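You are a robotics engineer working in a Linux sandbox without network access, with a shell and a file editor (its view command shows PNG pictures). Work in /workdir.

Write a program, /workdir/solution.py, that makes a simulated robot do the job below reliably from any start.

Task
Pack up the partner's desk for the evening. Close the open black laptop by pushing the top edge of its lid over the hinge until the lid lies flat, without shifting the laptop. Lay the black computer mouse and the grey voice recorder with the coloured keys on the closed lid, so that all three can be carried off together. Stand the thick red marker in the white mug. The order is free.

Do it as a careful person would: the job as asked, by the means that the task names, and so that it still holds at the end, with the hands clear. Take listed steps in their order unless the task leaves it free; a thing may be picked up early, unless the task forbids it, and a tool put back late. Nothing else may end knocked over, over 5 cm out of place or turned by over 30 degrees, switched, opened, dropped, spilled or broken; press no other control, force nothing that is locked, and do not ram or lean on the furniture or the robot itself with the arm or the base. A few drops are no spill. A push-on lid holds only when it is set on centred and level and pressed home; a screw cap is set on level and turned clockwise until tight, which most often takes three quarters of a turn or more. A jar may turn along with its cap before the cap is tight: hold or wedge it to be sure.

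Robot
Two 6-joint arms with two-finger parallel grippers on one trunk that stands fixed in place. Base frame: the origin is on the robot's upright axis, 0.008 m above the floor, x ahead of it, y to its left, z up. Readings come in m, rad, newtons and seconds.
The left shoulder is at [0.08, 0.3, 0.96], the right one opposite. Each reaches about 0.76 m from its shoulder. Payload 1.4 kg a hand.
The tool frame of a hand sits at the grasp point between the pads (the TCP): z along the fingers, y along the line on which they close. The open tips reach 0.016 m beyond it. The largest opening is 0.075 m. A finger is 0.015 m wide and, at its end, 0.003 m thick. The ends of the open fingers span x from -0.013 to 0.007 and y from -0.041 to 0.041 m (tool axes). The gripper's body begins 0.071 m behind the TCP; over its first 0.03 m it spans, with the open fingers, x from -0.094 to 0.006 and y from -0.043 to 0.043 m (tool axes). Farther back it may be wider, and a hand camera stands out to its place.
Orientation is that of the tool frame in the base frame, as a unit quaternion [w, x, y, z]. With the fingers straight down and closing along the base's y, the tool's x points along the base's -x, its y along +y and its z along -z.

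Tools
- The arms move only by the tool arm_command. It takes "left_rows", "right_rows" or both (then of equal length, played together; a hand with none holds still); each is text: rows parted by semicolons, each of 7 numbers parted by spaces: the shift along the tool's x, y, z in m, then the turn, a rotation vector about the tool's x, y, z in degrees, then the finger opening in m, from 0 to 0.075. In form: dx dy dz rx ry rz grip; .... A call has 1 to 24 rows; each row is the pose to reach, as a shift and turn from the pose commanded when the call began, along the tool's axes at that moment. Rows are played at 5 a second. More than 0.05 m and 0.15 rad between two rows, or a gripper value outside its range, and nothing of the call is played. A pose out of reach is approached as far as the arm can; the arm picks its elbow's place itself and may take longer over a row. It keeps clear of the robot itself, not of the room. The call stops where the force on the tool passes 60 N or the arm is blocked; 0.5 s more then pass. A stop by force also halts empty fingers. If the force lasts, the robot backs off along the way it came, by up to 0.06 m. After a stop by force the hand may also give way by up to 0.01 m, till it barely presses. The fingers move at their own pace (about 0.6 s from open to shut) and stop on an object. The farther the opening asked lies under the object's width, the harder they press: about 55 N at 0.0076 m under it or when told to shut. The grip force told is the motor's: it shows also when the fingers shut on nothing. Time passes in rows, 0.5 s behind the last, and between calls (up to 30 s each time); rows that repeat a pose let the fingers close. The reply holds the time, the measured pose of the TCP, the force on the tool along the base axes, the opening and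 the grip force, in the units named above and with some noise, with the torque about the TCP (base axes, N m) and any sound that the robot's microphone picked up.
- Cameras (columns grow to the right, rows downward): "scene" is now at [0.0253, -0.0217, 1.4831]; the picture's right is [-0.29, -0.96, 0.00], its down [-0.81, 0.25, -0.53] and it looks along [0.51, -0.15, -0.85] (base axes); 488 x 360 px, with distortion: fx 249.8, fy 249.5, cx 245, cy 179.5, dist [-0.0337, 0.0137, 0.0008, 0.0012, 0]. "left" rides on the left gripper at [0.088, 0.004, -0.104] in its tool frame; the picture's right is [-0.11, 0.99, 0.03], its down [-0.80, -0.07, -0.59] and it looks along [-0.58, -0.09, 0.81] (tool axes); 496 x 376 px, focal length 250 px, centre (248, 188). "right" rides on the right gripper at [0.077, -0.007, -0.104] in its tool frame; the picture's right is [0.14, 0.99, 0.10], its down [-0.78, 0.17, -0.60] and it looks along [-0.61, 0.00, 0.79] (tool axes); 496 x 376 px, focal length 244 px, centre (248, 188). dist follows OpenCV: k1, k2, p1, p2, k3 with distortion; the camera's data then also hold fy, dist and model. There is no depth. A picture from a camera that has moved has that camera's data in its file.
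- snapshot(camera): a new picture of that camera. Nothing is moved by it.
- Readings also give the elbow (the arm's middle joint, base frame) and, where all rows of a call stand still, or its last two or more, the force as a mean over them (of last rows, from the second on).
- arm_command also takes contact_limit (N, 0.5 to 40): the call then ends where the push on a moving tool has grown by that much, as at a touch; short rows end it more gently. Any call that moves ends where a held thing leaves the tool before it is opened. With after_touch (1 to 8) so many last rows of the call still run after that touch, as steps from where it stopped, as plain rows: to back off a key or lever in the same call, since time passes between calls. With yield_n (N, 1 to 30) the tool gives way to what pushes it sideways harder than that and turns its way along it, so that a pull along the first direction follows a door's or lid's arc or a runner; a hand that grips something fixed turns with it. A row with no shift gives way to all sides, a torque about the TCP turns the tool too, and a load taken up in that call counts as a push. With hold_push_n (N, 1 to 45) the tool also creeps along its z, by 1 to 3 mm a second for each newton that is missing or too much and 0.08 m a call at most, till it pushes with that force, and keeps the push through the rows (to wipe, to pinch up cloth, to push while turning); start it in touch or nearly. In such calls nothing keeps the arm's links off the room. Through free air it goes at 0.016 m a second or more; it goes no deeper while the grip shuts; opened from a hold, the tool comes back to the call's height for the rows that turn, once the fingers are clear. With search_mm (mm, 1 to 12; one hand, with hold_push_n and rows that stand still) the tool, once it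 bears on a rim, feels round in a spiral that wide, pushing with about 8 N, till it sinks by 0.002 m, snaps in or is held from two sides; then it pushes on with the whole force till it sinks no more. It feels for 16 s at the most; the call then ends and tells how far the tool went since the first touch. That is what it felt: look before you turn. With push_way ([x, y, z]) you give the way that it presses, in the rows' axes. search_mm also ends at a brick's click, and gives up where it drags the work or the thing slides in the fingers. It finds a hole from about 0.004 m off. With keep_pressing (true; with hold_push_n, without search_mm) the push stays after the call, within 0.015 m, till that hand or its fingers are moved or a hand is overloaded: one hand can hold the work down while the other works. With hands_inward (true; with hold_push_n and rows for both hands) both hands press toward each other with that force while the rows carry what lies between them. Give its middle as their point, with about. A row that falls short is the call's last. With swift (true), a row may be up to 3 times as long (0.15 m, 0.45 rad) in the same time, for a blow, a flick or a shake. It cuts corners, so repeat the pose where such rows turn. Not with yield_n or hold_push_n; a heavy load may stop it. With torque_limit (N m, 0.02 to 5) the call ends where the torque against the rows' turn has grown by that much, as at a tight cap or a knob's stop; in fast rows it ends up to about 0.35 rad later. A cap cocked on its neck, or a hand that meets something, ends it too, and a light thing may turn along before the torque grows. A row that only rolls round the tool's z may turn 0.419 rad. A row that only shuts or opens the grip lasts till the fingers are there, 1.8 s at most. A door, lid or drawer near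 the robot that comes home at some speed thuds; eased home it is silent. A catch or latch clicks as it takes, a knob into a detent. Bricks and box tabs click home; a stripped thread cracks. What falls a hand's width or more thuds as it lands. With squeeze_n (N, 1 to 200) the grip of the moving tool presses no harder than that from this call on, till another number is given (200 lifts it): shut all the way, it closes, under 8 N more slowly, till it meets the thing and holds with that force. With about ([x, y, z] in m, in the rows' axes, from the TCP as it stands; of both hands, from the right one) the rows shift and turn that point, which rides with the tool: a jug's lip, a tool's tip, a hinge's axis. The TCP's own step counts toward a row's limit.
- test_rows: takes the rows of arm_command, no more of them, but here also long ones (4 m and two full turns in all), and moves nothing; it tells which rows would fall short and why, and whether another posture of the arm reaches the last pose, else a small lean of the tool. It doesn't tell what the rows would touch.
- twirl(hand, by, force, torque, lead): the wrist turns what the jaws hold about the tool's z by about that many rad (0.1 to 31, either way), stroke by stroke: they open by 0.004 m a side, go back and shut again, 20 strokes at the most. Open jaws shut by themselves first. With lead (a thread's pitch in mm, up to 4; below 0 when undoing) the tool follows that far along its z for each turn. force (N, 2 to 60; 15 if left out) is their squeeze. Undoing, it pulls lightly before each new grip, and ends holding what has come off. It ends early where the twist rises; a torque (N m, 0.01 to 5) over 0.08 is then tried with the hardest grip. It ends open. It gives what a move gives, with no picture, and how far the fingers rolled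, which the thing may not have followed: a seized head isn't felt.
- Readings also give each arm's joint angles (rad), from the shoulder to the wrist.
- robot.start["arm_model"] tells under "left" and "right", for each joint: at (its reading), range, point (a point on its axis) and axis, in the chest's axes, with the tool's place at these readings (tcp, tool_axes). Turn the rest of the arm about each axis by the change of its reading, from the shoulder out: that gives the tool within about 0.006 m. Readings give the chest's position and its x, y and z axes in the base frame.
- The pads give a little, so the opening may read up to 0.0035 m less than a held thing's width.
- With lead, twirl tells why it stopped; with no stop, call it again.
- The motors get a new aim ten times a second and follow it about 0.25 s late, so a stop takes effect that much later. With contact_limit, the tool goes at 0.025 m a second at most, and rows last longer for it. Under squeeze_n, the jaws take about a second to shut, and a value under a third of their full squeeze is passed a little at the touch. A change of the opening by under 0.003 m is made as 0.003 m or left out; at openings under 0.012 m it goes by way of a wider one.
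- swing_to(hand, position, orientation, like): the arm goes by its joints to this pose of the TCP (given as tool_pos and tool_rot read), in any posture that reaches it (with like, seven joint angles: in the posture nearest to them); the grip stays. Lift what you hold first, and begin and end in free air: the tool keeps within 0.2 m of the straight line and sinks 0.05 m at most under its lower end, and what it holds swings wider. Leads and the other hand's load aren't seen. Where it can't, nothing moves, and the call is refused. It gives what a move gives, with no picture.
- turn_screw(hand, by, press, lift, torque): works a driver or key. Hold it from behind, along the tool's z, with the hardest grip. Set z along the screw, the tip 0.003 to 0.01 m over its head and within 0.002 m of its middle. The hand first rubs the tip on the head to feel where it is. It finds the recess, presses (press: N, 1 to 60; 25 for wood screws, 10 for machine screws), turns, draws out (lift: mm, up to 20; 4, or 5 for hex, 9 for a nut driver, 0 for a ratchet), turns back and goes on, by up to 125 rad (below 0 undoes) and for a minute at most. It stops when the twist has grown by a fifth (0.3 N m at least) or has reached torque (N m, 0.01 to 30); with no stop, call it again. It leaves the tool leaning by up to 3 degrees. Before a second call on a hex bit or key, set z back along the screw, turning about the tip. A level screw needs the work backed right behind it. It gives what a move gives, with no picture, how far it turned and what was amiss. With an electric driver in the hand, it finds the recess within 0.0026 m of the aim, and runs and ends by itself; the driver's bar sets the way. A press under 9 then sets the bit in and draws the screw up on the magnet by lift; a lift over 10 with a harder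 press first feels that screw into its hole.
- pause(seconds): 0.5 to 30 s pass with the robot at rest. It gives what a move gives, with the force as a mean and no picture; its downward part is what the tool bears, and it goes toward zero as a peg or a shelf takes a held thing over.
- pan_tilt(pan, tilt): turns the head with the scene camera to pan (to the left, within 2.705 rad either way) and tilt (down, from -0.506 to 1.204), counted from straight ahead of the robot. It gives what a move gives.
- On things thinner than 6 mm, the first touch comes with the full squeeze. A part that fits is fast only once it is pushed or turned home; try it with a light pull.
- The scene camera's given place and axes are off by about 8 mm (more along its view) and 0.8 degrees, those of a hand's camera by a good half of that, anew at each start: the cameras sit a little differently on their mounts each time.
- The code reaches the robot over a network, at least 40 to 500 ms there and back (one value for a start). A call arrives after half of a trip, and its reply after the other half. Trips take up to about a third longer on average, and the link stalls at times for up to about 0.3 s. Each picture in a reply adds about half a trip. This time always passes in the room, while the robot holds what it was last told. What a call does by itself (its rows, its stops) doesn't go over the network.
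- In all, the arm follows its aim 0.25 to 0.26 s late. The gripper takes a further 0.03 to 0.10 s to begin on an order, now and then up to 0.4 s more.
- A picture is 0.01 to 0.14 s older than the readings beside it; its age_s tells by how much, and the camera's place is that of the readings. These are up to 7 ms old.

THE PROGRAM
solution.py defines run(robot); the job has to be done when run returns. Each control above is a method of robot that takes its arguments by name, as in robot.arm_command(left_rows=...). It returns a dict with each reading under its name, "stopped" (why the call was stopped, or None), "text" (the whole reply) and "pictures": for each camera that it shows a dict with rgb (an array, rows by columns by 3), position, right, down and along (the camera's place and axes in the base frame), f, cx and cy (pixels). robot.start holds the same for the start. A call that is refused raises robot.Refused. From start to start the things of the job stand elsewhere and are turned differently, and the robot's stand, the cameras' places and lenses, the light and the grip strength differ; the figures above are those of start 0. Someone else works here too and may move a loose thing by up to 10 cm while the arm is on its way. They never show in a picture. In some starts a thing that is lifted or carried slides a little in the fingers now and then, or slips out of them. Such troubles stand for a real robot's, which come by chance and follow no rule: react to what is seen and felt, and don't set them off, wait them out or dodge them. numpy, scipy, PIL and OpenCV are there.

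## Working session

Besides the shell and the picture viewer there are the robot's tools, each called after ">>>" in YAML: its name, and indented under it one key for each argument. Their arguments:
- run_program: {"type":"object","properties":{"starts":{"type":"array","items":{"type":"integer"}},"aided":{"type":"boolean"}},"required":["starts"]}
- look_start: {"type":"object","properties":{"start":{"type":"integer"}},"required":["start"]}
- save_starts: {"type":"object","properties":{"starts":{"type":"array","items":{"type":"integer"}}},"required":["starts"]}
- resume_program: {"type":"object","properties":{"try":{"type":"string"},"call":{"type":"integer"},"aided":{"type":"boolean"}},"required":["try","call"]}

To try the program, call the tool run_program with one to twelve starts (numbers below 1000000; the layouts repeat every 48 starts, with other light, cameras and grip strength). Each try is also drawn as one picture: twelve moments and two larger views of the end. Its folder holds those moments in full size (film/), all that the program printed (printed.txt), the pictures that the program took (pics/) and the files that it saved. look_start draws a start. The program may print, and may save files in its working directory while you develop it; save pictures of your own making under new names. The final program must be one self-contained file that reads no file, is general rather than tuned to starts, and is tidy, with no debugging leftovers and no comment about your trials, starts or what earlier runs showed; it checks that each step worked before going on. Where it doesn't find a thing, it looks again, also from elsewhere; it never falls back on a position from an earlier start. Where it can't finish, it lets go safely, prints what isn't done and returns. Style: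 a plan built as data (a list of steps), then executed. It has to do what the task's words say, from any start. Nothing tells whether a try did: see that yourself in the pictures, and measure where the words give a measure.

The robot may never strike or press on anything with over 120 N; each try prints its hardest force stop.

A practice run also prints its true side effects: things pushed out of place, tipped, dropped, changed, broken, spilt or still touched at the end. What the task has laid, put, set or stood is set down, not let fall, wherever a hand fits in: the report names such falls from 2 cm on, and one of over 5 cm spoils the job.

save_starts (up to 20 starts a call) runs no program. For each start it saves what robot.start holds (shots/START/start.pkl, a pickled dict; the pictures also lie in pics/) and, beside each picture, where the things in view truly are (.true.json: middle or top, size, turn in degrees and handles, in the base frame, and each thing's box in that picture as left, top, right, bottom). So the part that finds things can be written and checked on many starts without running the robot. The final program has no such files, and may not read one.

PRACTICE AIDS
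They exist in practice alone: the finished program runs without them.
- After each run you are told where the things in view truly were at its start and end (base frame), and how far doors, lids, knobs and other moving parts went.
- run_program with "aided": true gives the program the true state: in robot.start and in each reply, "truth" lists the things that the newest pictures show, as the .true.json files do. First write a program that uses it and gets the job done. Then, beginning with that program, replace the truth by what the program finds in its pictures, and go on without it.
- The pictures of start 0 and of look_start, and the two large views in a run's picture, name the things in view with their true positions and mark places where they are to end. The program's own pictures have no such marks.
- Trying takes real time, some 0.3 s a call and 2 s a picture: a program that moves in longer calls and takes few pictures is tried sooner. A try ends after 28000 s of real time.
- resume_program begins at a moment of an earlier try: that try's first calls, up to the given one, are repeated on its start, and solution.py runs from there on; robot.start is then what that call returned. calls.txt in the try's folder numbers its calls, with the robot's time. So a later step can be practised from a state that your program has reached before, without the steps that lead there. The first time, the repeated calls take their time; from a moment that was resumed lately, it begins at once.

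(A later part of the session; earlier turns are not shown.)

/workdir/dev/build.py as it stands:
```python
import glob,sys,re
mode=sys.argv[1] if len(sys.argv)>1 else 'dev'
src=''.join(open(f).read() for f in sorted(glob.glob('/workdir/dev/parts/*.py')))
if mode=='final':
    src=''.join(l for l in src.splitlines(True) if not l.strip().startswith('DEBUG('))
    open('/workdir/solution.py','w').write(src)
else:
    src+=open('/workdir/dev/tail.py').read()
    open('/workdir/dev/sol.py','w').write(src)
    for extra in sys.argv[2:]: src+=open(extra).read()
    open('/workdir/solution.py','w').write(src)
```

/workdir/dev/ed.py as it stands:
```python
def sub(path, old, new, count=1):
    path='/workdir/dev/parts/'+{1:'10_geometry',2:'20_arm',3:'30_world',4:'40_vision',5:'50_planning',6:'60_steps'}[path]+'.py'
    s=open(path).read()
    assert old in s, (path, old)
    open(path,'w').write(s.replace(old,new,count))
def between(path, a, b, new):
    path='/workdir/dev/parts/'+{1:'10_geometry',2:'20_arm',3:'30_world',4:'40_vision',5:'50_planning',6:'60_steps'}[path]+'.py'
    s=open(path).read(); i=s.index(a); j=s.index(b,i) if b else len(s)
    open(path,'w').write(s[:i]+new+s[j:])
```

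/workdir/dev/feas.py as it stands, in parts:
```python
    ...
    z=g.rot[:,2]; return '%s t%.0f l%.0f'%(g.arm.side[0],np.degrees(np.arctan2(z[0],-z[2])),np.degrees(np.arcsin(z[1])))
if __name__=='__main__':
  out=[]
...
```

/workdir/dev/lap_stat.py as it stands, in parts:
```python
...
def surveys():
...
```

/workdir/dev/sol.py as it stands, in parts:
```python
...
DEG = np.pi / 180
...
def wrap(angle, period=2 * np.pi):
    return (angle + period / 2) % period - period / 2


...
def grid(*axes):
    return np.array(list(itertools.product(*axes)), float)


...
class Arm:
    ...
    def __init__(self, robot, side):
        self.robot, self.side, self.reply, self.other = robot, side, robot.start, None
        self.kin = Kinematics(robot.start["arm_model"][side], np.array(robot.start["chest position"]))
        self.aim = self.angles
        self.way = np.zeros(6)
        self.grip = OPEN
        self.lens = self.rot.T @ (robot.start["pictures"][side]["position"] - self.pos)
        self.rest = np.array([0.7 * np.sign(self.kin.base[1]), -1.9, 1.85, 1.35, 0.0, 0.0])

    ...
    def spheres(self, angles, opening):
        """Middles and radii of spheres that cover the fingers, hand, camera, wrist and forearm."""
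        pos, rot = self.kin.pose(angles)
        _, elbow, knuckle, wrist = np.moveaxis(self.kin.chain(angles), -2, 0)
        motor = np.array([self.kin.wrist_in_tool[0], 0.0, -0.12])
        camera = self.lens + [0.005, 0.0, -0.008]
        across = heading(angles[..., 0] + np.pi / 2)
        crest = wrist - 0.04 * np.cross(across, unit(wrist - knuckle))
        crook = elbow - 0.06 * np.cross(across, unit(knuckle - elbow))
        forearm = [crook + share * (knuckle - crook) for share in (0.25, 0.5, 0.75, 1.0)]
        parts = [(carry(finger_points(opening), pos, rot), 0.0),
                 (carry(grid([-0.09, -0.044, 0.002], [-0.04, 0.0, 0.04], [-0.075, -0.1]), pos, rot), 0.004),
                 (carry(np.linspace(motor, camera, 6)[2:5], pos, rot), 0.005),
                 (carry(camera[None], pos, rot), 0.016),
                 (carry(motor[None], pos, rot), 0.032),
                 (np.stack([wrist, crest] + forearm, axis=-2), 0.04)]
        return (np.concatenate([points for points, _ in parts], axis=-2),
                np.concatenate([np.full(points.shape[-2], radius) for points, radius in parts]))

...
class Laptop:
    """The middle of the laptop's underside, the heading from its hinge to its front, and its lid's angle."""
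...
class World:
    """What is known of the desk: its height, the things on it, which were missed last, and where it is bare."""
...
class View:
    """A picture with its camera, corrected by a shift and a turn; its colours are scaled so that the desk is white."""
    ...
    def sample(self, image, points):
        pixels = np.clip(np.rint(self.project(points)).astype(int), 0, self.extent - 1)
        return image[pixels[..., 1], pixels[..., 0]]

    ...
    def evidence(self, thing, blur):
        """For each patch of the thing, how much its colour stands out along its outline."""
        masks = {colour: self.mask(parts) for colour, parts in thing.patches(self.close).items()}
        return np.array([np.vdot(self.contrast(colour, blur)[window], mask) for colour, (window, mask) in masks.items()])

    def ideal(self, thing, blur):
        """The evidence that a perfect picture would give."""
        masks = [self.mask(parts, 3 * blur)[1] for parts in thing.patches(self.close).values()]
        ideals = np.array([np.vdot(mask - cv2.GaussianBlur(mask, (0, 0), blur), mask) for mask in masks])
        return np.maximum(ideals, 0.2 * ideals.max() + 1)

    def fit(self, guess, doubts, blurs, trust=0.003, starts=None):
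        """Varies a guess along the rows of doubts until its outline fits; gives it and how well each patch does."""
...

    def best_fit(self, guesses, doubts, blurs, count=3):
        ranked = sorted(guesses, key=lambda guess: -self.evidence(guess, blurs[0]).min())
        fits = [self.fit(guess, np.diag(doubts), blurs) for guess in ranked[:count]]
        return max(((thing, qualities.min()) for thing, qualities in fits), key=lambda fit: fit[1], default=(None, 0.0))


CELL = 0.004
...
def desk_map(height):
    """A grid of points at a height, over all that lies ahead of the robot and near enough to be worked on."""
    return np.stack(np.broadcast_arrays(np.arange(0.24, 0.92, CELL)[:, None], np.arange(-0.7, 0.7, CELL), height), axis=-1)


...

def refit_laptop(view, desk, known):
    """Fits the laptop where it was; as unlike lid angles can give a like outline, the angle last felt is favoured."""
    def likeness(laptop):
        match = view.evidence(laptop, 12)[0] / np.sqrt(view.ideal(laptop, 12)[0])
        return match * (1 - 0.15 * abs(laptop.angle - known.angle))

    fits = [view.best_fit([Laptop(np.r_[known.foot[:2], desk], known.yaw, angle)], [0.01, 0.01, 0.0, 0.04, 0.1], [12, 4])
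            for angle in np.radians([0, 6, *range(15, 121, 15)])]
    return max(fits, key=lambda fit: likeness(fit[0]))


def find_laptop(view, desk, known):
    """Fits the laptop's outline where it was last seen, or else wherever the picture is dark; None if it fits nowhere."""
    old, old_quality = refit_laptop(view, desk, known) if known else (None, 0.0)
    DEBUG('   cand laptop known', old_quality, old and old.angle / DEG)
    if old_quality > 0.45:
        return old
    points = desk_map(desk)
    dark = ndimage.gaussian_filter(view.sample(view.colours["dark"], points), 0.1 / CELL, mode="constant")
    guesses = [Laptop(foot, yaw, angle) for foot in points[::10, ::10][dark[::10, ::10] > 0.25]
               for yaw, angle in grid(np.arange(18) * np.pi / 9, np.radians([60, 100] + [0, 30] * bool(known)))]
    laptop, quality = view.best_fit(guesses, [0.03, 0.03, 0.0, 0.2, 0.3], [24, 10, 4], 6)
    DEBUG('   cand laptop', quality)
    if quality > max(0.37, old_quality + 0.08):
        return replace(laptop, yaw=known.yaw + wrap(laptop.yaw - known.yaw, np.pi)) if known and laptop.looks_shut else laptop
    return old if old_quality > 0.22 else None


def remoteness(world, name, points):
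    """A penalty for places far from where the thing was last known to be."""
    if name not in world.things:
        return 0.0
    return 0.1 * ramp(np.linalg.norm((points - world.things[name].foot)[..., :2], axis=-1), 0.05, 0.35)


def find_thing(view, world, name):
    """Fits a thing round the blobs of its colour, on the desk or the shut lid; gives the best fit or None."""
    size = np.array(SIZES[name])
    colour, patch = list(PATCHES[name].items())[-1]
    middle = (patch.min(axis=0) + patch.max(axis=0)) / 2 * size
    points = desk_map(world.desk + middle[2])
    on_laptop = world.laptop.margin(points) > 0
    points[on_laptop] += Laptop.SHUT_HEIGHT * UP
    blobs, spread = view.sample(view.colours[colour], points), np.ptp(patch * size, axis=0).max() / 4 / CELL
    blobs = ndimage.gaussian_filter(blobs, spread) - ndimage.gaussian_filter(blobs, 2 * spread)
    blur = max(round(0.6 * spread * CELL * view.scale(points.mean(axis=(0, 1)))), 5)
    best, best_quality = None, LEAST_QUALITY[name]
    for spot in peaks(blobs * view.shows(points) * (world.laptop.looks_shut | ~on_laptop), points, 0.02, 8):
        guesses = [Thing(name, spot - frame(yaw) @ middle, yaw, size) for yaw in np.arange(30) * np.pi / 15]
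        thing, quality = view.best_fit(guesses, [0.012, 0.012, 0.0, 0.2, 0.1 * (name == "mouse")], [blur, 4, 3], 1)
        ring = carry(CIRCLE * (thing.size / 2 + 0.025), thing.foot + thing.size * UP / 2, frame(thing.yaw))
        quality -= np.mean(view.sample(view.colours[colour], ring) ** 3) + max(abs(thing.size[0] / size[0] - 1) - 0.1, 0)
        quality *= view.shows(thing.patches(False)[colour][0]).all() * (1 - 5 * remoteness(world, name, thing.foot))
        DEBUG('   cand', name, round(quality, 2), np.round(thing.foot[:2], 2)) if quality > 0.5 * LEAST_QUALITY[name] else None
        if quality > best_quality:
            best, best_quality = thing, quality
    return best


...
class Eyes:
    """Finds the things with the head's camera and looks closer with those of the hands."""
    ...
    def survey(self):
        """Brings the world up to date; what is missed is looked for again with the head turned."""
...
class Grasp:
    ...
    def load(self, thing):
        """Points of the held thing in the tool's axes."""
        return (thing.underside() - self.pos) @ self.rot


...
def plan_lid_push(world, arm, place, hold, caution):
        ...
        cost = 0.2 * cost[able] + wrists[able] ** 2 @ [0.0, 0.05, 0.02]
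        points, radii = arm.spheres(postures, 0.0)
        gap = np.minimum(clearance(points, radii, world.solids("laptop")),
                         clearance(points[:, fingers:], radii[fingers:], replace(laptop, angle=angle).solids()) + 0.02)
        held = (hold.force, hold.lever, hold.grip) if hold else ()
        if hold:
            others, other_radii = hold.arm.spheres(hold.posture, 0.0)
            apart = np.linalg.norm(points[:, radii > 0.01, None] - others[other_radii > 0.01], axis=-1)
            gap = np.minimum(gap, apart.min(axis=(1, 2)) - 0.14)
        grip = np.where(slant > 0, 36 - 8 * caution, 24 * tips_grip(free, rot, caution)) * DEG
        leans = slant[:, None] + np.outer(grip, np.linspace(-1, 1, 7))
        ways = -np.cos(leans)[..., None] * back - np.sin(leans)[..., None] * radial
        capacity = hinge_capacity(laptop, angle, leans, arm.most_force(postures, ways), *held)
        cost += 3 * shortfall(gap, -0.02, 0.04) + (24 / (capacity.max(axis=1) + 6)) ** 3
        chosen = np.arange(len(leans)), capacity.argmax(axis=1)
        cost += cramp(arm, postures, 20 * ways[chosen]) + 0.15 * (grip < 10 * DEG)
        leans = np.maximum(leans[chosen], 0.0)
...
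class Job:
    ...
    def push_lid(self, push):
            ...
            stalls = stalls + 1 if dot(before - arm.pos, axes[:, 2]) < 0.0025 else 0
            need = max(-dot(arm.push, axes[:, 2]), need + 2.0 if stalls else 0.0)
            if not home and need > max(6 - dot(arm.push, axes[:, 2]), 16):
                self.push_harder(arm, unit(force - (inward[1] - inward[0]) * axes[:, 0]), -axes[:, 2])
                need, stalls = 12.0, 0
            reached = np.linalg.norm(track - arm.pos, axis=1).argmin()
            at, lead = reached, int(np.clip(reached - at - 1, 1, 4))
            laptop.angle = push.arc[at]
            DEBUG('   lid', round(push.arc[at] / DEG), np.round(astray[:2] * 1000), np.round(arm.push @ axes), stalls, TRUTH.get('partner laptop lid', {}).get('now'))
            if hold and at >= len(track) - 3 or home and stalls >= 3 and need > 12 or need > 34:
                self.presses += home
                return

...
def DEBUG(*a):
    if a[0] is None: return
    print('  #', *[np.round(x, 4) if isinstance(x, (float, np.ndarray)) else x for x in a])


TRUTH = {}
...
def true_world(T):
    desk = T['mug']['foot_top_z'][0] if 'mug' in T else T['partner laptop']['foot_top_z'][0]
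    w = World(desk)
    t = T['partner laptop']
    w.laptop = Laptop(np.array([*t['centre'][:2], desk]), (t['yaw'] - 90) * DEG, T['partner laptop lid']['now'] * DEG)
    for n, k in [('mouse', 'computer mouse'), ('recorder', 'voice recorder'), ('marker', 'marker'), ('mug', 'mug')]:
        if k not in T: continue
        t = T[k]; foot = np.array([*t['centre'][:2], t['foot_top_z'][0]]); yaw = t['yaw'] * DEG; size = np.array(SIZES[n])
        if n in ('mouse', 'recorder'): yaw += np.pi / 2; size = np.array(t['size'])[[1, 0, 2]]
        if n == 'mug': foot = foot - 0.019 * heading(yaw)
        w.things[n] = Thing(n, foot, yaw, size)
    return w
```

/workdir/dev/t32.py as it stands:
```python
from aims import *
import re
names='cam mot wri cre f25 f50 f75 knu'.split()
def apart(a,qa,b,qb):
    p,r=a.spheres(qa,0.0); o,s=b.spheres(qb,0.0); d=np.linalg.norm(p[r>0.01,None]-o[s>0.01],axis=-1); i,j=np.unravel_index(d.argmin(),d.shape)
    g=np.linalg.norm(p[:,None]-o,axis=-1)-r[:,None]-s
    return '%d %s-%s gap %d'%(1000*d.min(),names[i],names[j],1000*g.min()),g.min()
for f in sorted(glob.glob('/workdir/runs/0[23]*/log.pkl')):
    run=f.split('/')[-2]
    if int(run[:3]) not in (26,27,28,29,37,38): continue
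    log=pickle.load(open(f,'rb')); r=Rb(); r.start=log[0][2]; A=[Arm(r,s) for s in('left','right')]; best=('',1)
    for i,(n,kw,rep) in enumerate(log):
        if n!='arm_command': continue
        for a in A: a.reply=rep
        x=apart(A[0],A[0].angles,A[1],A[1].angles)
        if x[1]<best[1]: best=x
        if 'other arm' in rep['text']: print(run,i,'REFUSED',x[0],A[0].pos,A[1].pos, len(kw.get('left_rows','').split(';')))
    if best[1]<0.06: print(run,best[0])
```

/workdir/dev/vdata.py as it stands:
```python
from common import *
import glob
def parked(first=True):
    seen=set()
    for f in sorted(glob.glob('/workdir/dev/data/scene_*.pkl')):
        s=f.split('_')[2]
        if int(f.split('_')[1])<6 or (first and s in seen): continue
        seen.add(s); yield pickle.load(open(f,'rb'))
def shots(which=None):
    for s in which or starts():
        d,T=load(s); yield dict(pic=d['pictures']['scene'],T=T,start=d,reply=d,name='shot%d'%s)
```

```bash
cd /workdir/dev && python3 - <<'EOF'
from ed import *
sub(2, "(np.stack([wrist, crest] + forearm, axis=-2), 0.04)]", "(np.stack([wrist, crest, elbow] + forearm, axis=-2), 0.04)]")
sub(5, "apart.min(axis=(1, 2)) - 0.14)", "apart.min(axis=(1, 2)) - 0.14 - 0.008 * caution)")
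EOF
python3 build.py dev; sed -i "s/cre f25/cre elb f25/" t32.py; python3 t32.py | grep -e REF -e elb; cat > vt8.py <<'EOF'
from vdata import *
import sol,sys
from sol import *
out=[]
sol.DEBUG=lambda *a: out.append(' '.join(str(np.round(x,2)) if not isinstance(x,(str,type(None))) else str(x).strip() for x in a))
class Rb:
    def pan_tilt(s,**k): pass
    def snapshot(s,camera): return {'pictures':{camera:s.d['pic']}}
Eyes.GLANCES=Eyes.GLANCES[:1]
def one(s):
    d=next(shots([s])); sol.TRUTH.clear(); sol.TRUTH.update(d['T']); r=Rb(); r.start=d['start']; r.d=d; out.clear()
    eyes=Eyes(r,World())
    try: eyes.survey()
    except Setback as e: out.append(str(e))
    T0=load(s%48)[1]; T=d['T']
    mv=max(np.linalg.norm(np.subtract(T[k]['centre'],T0[k]['centre'])) for k in ('mug','computer mouse','partner laptop') if k in T and k in T0)
    return '%d moved %d %s %s'%(s,mv*1000,[o for o in out if o.startswith('cand laptop 0')][0][12:],out[-1][7:])
if __name__=='__main__':
    from multiprocessing import Pool
    print('\n'.join(Pool(2).map(one,range(int(sys.argv[1]),int(sys.argv[2])))))
EOF
python3 vt8.py 48 68 | cut -c1-150
```

```text
026_start3 118 knu-elb gap 38
026_start5 134 knu-elb gap 54
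028_start8 125 cre-elb gap 45
038_start32 39 REFUSED 103 knu-elb gap 23 [ 0.4056 -0.1042  0.8131] [ 0.6507 -0.1296  1.0525] 15
038_start32 103 knu-elb gap 23
48 moved 0 0.39 L(9,6,8|0 a101.6/105.0) rec(5,3,8|-7) mug(-2,5,8|179) mar(12,7,8|1) mou(4,7,8|4)
49 moved 0 0.58 L(4,14,10|0 a101.5/101.3) rec(3,17,10|1) mug(292,-809,10|-141) mar(9,20,10|2) mou(5,19,10|-1)
50 moved 0 0.41 L(-5,2,-6|1 a104.2/104.7) rec(-1,4,-6|3) mug(-7,7,-6|32) mar(-2,1,-6|1) mou(-3,5,-6|-4)
51 moved 0 0.56 L(-17,-6,3|-0 a103.4/105.0) rec(-17,-5,3|-1) mug(-14,-6,3|-83) mar(-15,-6,3|1) mou(-17,-8,3|-2)
52 moved 0 0.68 L(5,-4,-8|-0 a103.1/101.5) rec(4,0,-8|4) mug(6,5,-8|172) mar(4,1,-8|0) mou(6,2,-8|-1)
53 moved 0 0.51 L(-4,-19,-4|1 a100.8/102.3) rec(-11,-16,-4|3) mug(-17,-16,-4|64) mar(-22,-19,-4|-0) mou(-12,-15,-4|-0)
54 moved 0 0.43 L(-16,-16,-5|-0 a101.9/105.0) rec(-8,-17,-5|4) mug(-18,-14,-5|-42) mar(-13,-11,-5|1) mou(-10,-13,-5|-2)
55 moved 0 0.68 L(12,7,3|0 a106.0/105.0) rec(9,10,3|-0) mug(12,15,3|-3) mar(4,11,3|2) mou(12,11,3|-2)
56 moved 0 0.49 L(-29,9,-9|-1 a100.7/105.0) rec(-23,6,-9|1) mar(-25,-4,-9|-0) mou(-27,-1,-9|2) unseen {'mug'}
57 moved 0 0.42 L(-11,-14,6|0 a99.7/105.0) rec(-16,-14,6|1) mug(100,-162,6|140) mar(-19,-17,6|2) mou(-25,-15,6|1)
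58 moved 0 0.52 L(3,7,6|-1 a102.5/105.0) rec(-3,8,6|1) mar(-9,12,6|3) mou(-7,9,6|-5) unseen {'mug'}
59 moved 0 0.5 L(-7,4,-3|-1 a104.6/105.0) rec(-5,5,-3|-4) mug(242,-995,-3|-118) mar(-4,4,-3|1) mou(-2,5,-3|-1)
60 moved 0 0.64 L(13,-13,-9|0 a104.3/105.0) rec(8,-10,-9|6) mug(216,-975,-9|80) mar(1,-7,-9|2) mou(9,-10,-9|5)
61 moved 0 0.52 L(6,18,-4|-1 a100.4/100.7) rec(3,21,-4|4) mug(1,25,-4|-2) mar(0,17,-4|1) mou(5,24,-4|-3)
62 moved 0 0.62 L(-2,-2,-7|-0 a106.7/105.0) rec(1,3,-7|1) mug(5,4,-7|6) mar(1,10,-7|0) mou(1,3,-7|-3)
63 moved 0 0.28 top is not to be seen
64 moved 0 0.62 L(-1,-15,6|0 a102.1/105.0) rec(-3,-15,6|1) mug(-258,-772,6|-150) mar(-2,-19,6|-0) mou(-5,-14,6|-2)
65 moved 0 0.6 L(13,-8,1|0 a102.7/101.5) rec(13,-1,1|7) mug(17,3,1|11) mou(16,-2,1|-1) unseen {'marker'}
66 moved 0 0.54 L(-9,-17,3|-0 a102.5/105.0) rec(-12,-17,3|2) mug(54,-167,3|-22) mar(-10,-20,3|-1) mou(-30,-39,3|60)
67 moved 0 0.42 L(-3,10,2|0 a103.8/103.9) rec(3,8,2|1) mug(2,5,2|-3) mar(7,11,2|1) mou(7,10,2|9)
```

```bash
cd /workdir/dev && for f in ../runs/0{26,27,28,29,37,38}_*/debug.txt; do echo "$(grep -m1 'cand laptop 0' $f | awk '{printf "%.2f",$4}') $(echo $f | sed 's/.*start//; s/.debug.txt//')"; done | sort -n | head -12 | tr '\n' ';'; python3 - <<'EOF'
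from common import *
import cv2
cv2.imwrite('/tmp/a.png',np.hstack([load(s)[0]['pictures']['scene']['rgb'][40:330,30:450] for s in (63,48,57)])[...,::-1])
EOF
```

```text
0.41 11;0.45 17;0.45 17;0.47 0;0.49 24;0.49 34;0.50 35;0.51 1;0.51 22;0.51 22;0.51 29;0.52 26;
```

View /tmp/a.png

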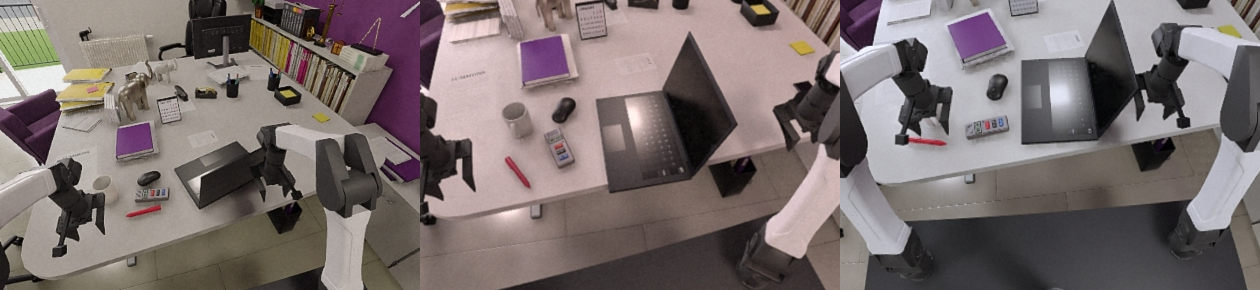

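```bash
cd /workdir/dev && cat > lap_stat3.py <<'EOF'
from lap_stat import *
def three(p):
    d=pickle.load(open(p,'rb')) if isinstance(p,str) else next(shots([p])); w=true_world(d['T']); view=View(d['pic'],np.zeros(6),0.75,2); k=w.laptop
    points = desk_map(0.75)
    dark = ndimage.gaussian_filter(view.sample(view.colours["dark"], points), 0.1 / CELL, mode="constant")
    guesses = [Laptop(foot, yaw, angle) for foot in points[::10, ::10][dark[::10, ::10] > 0.25] for yaw, angle in grid(np.arange(18) * np.pi / 9, np.radians([60, 100]))]
    ranked=sorted(guesses,key=lambda g:-view.evidence(g,24).min())[:12]; R=[]
    for g in ranked:
        l,q=view.best_fit([g],[0.03, 0.03, 0.0, 0.2, 0.3], [24, 10, 4])
        ok=np.linalg.norm((l.foot-k.foot)[:2])<0.04 and abs(wrap(l.yaw-k.yaw))<0.1 and abs(l.angle-k.angle)<0.2
        R.append((ok,q,view.evidence(l,12)[0]/view.ideal(l,12)[0]**.5,l.angle/DEG,wrap(l.yaw-k.yaw)/DEG))
    return d['name'],np.array(R)
if __name__=='__main__':
    first={}
    for run,p in surveys(): first.setdefault(run.split('_')[1],p)
    from multiprocessing import Pool
    R=Pool(2).map(three,list(first.values())+list(range(48,68))); pickle.dump(R,open('lap3.pkl','wb'))
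    for n in (6,12):
      for c in (1,2):
        M=[]
        for name,r in R:
            r=r[:n]; ok=r[:,0]>0
            if not ok.any(): M.append((-1,name,0,0,0))
            elif (~ok).any(): b=r[~ok][r[~ok,c].argmax()]; M.append((r[ok,c].max()/b[c]-1,name,b[3],b[4],ok.sum()))
        print(n,c,' '.join('%.2f %s a%d y%d n%d;'%m for m in sorted(M)[:6]).replace('start',''))
    print('first ok rank',sorted([(int(r[:,0].argmax()),n) for n,r in R])[-5:])
EOF
time python3 lap_stat3.py
```

```text
6 1 0.12 shot56 a57 y177 n5; 0.15 029_26_006 a56 y179 n4; 0.16 026_16_006 a61 y-179 n5; 0.17 026_5_006 a60 y-178 n5; 0.24 shot52 a77 y179 n5; 0.33 026_3_006 a72 y-178 n5;
6 2 0.01 shot63 a94 y48 n1; 0.34 shot67 a49 y-179 n5; 0.36 026_5_006 a60 y-178 n5; 0.36 029_26_006 a56 y179 n4; 0.39 037_21_006 a54 y179 n3; 0.40 029_20_006 a70 y173 n3;
12 1 -0.03 shot56 a150 y-2 n7; 0.09 shot63 a60 y-139 n1; 0.10 026_16_006 a85 y-179 n8; 0.10 shot51 a152 y-1 n10; 0.15 029_26_006 a56 y179 n9; 0.17 026_5_006 a60 y-178 n10;
12 2 0.01 shot63 a94 y48 n1; 0.02 shot51 a152 y-1 n10; 0.04 shot56 a150 y-2 n7; 0.17 029_26_006 a77 y-1 n9; 0.21 026_5_006 a80 y1 n10; 0.33 029_20_006 a69 y176 n6;
first ok rank [(0, 'shot65'), (0, 'shot66'), (0, 'shot67'), (1, 'shot55'), (1, 'shot63')]
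real	1m9.571s
user	2m0.431s
sys	0m0.534s
```

```bash
cd /workdir/dev && python3 - <<'EOF'
from ed import *
between(4, 'def refit_laptop(', "def remoteness(", '''def fit_laptop(view, guesses, doubts, blurs, expected):
    """The best fit that the guesses lead to; as unlike lid angles can give a like outline, the expected one is favoured."""
    def likeness(fit):
        match = view.evidence(fit[0], 12)[0] / np.sqrt(view.ideal(fit[0], 12)[0])
        return match * (1 - 0.15 * abs(fit[0].angle - expected))

    return max((view.best_fit([guess], doubts, blurs) for guess in guesses), key=likeness, default=(None, 0.0))


def find_laptop(view, desk, known):
    """Fits the laptop's outline where it was last seen, or else wherever the picture is dark; None if it fits nowhere."""
    expected = known.angle if known else np.pi / 2
    guesses = [Laptop(np.r_[known.foot[:2], desk], known.yaw, angle)
               for angle in np.radians([0, 6, *range(15, 121, 15)]) if known]
    old, old_quality = fit_laptop(view, guesses, [0.01, 0.01, 0.0, 0.04, 0.1], [12, 4], expected)
    DEBUG('   cand laptop known', old_quality, old and old.angle / DEG)
    if old_quality > 0.45:
        return old
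    points = desk_map(desk)
    dark = ndimage.gaussian_filter(view.sample(view.colours["dark"], points), 0.1 / CELL, mode="constant")
    guesses = [Laptop(foot, yaw, angle) for foot in points[::10, ::10][dark[::10, ::10] > 0.25]
               for yaw, angle in grid(np.arange(18) * np.pi / 9, np.radians([60, 100] + [0, 30] * bool(known)))]
    guesses.sort(key=lambda guess: -view.evidence(guess, 24)[0])
    laptop, quality = fit_laptop(view, guesses[:6], [0.03, 0.03, 0.0, 0.2, 0.3], [24, 10, 4], expected)
    DEBUG('   cand laptop', quality)
    if quality > max(0.37 if known else 0.25, old_quality + 0.08):
        return replace(laptop, yaw=known.yaw + wrap(laptop.yaw - known.yaw, np.pi)) if known and laptop.looks_shut else laptop
    return old if old_quality > 0.2 else None


''')
sub(4, '''    def best_fit(self, guesses, doubts, blurs, count=3):
        ranked = sorted(guesses, key=lambda guess: -self.evidence(guess, blurs[0]).min())
        fits = [self.fit(guess, np.diag(doubts), blurs) for guess in ranked[:count]]
        return max(((thing, qualities.min()) for thing, qualities in fits), key=lambda fit: fit[1], default=(None, 0.0))
''', '''    def best_fit(self, guesses, doubts, blurs):
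        """Fits the likeliest of the guesses; gives it and how well its worst patch does."""
        guess = max(guesses, key=lambda guess: self.evidence(guess, blurs[0]).min())
        thing, qualities = self.fit(guess, np.diag(doubts), blurs)
        return thing, qualities.min()
''')
sub(4, '[blur, 4, 3], 1)', '[blur, 4, 3])')
EOF
python3 build.py dev; python3 vt8.py 62 64 | cut -c1-150; grep -n 'best_fit' parts/*.py | cut -c1-140
```

```text
62 moved 0 0.62 L(-2,-2,-7|-0 a106.7/105.0) rec(1,3,-7|1) mug(5,4,-7|6) mar(1,10,-7|0) mou(1,3,-7|-3)
63 moved 0 0.2 top is not to be seen
parts/40_vision.py:117:    def best_fit(self, guesses, doubts, blurs):
parts/40_vision.py:144:    return max((view.best_fit([guess], doubts, blurs) for guess in guesses), key=likeness, default=(None, 0.0))
parts/40_vision.py:189:        thing, quality = view.best_fit(guesses, [0.012, 0.012, 0.0, 0.2, 0.1 * (name == "mouse")], [blur, 4, 3])
```

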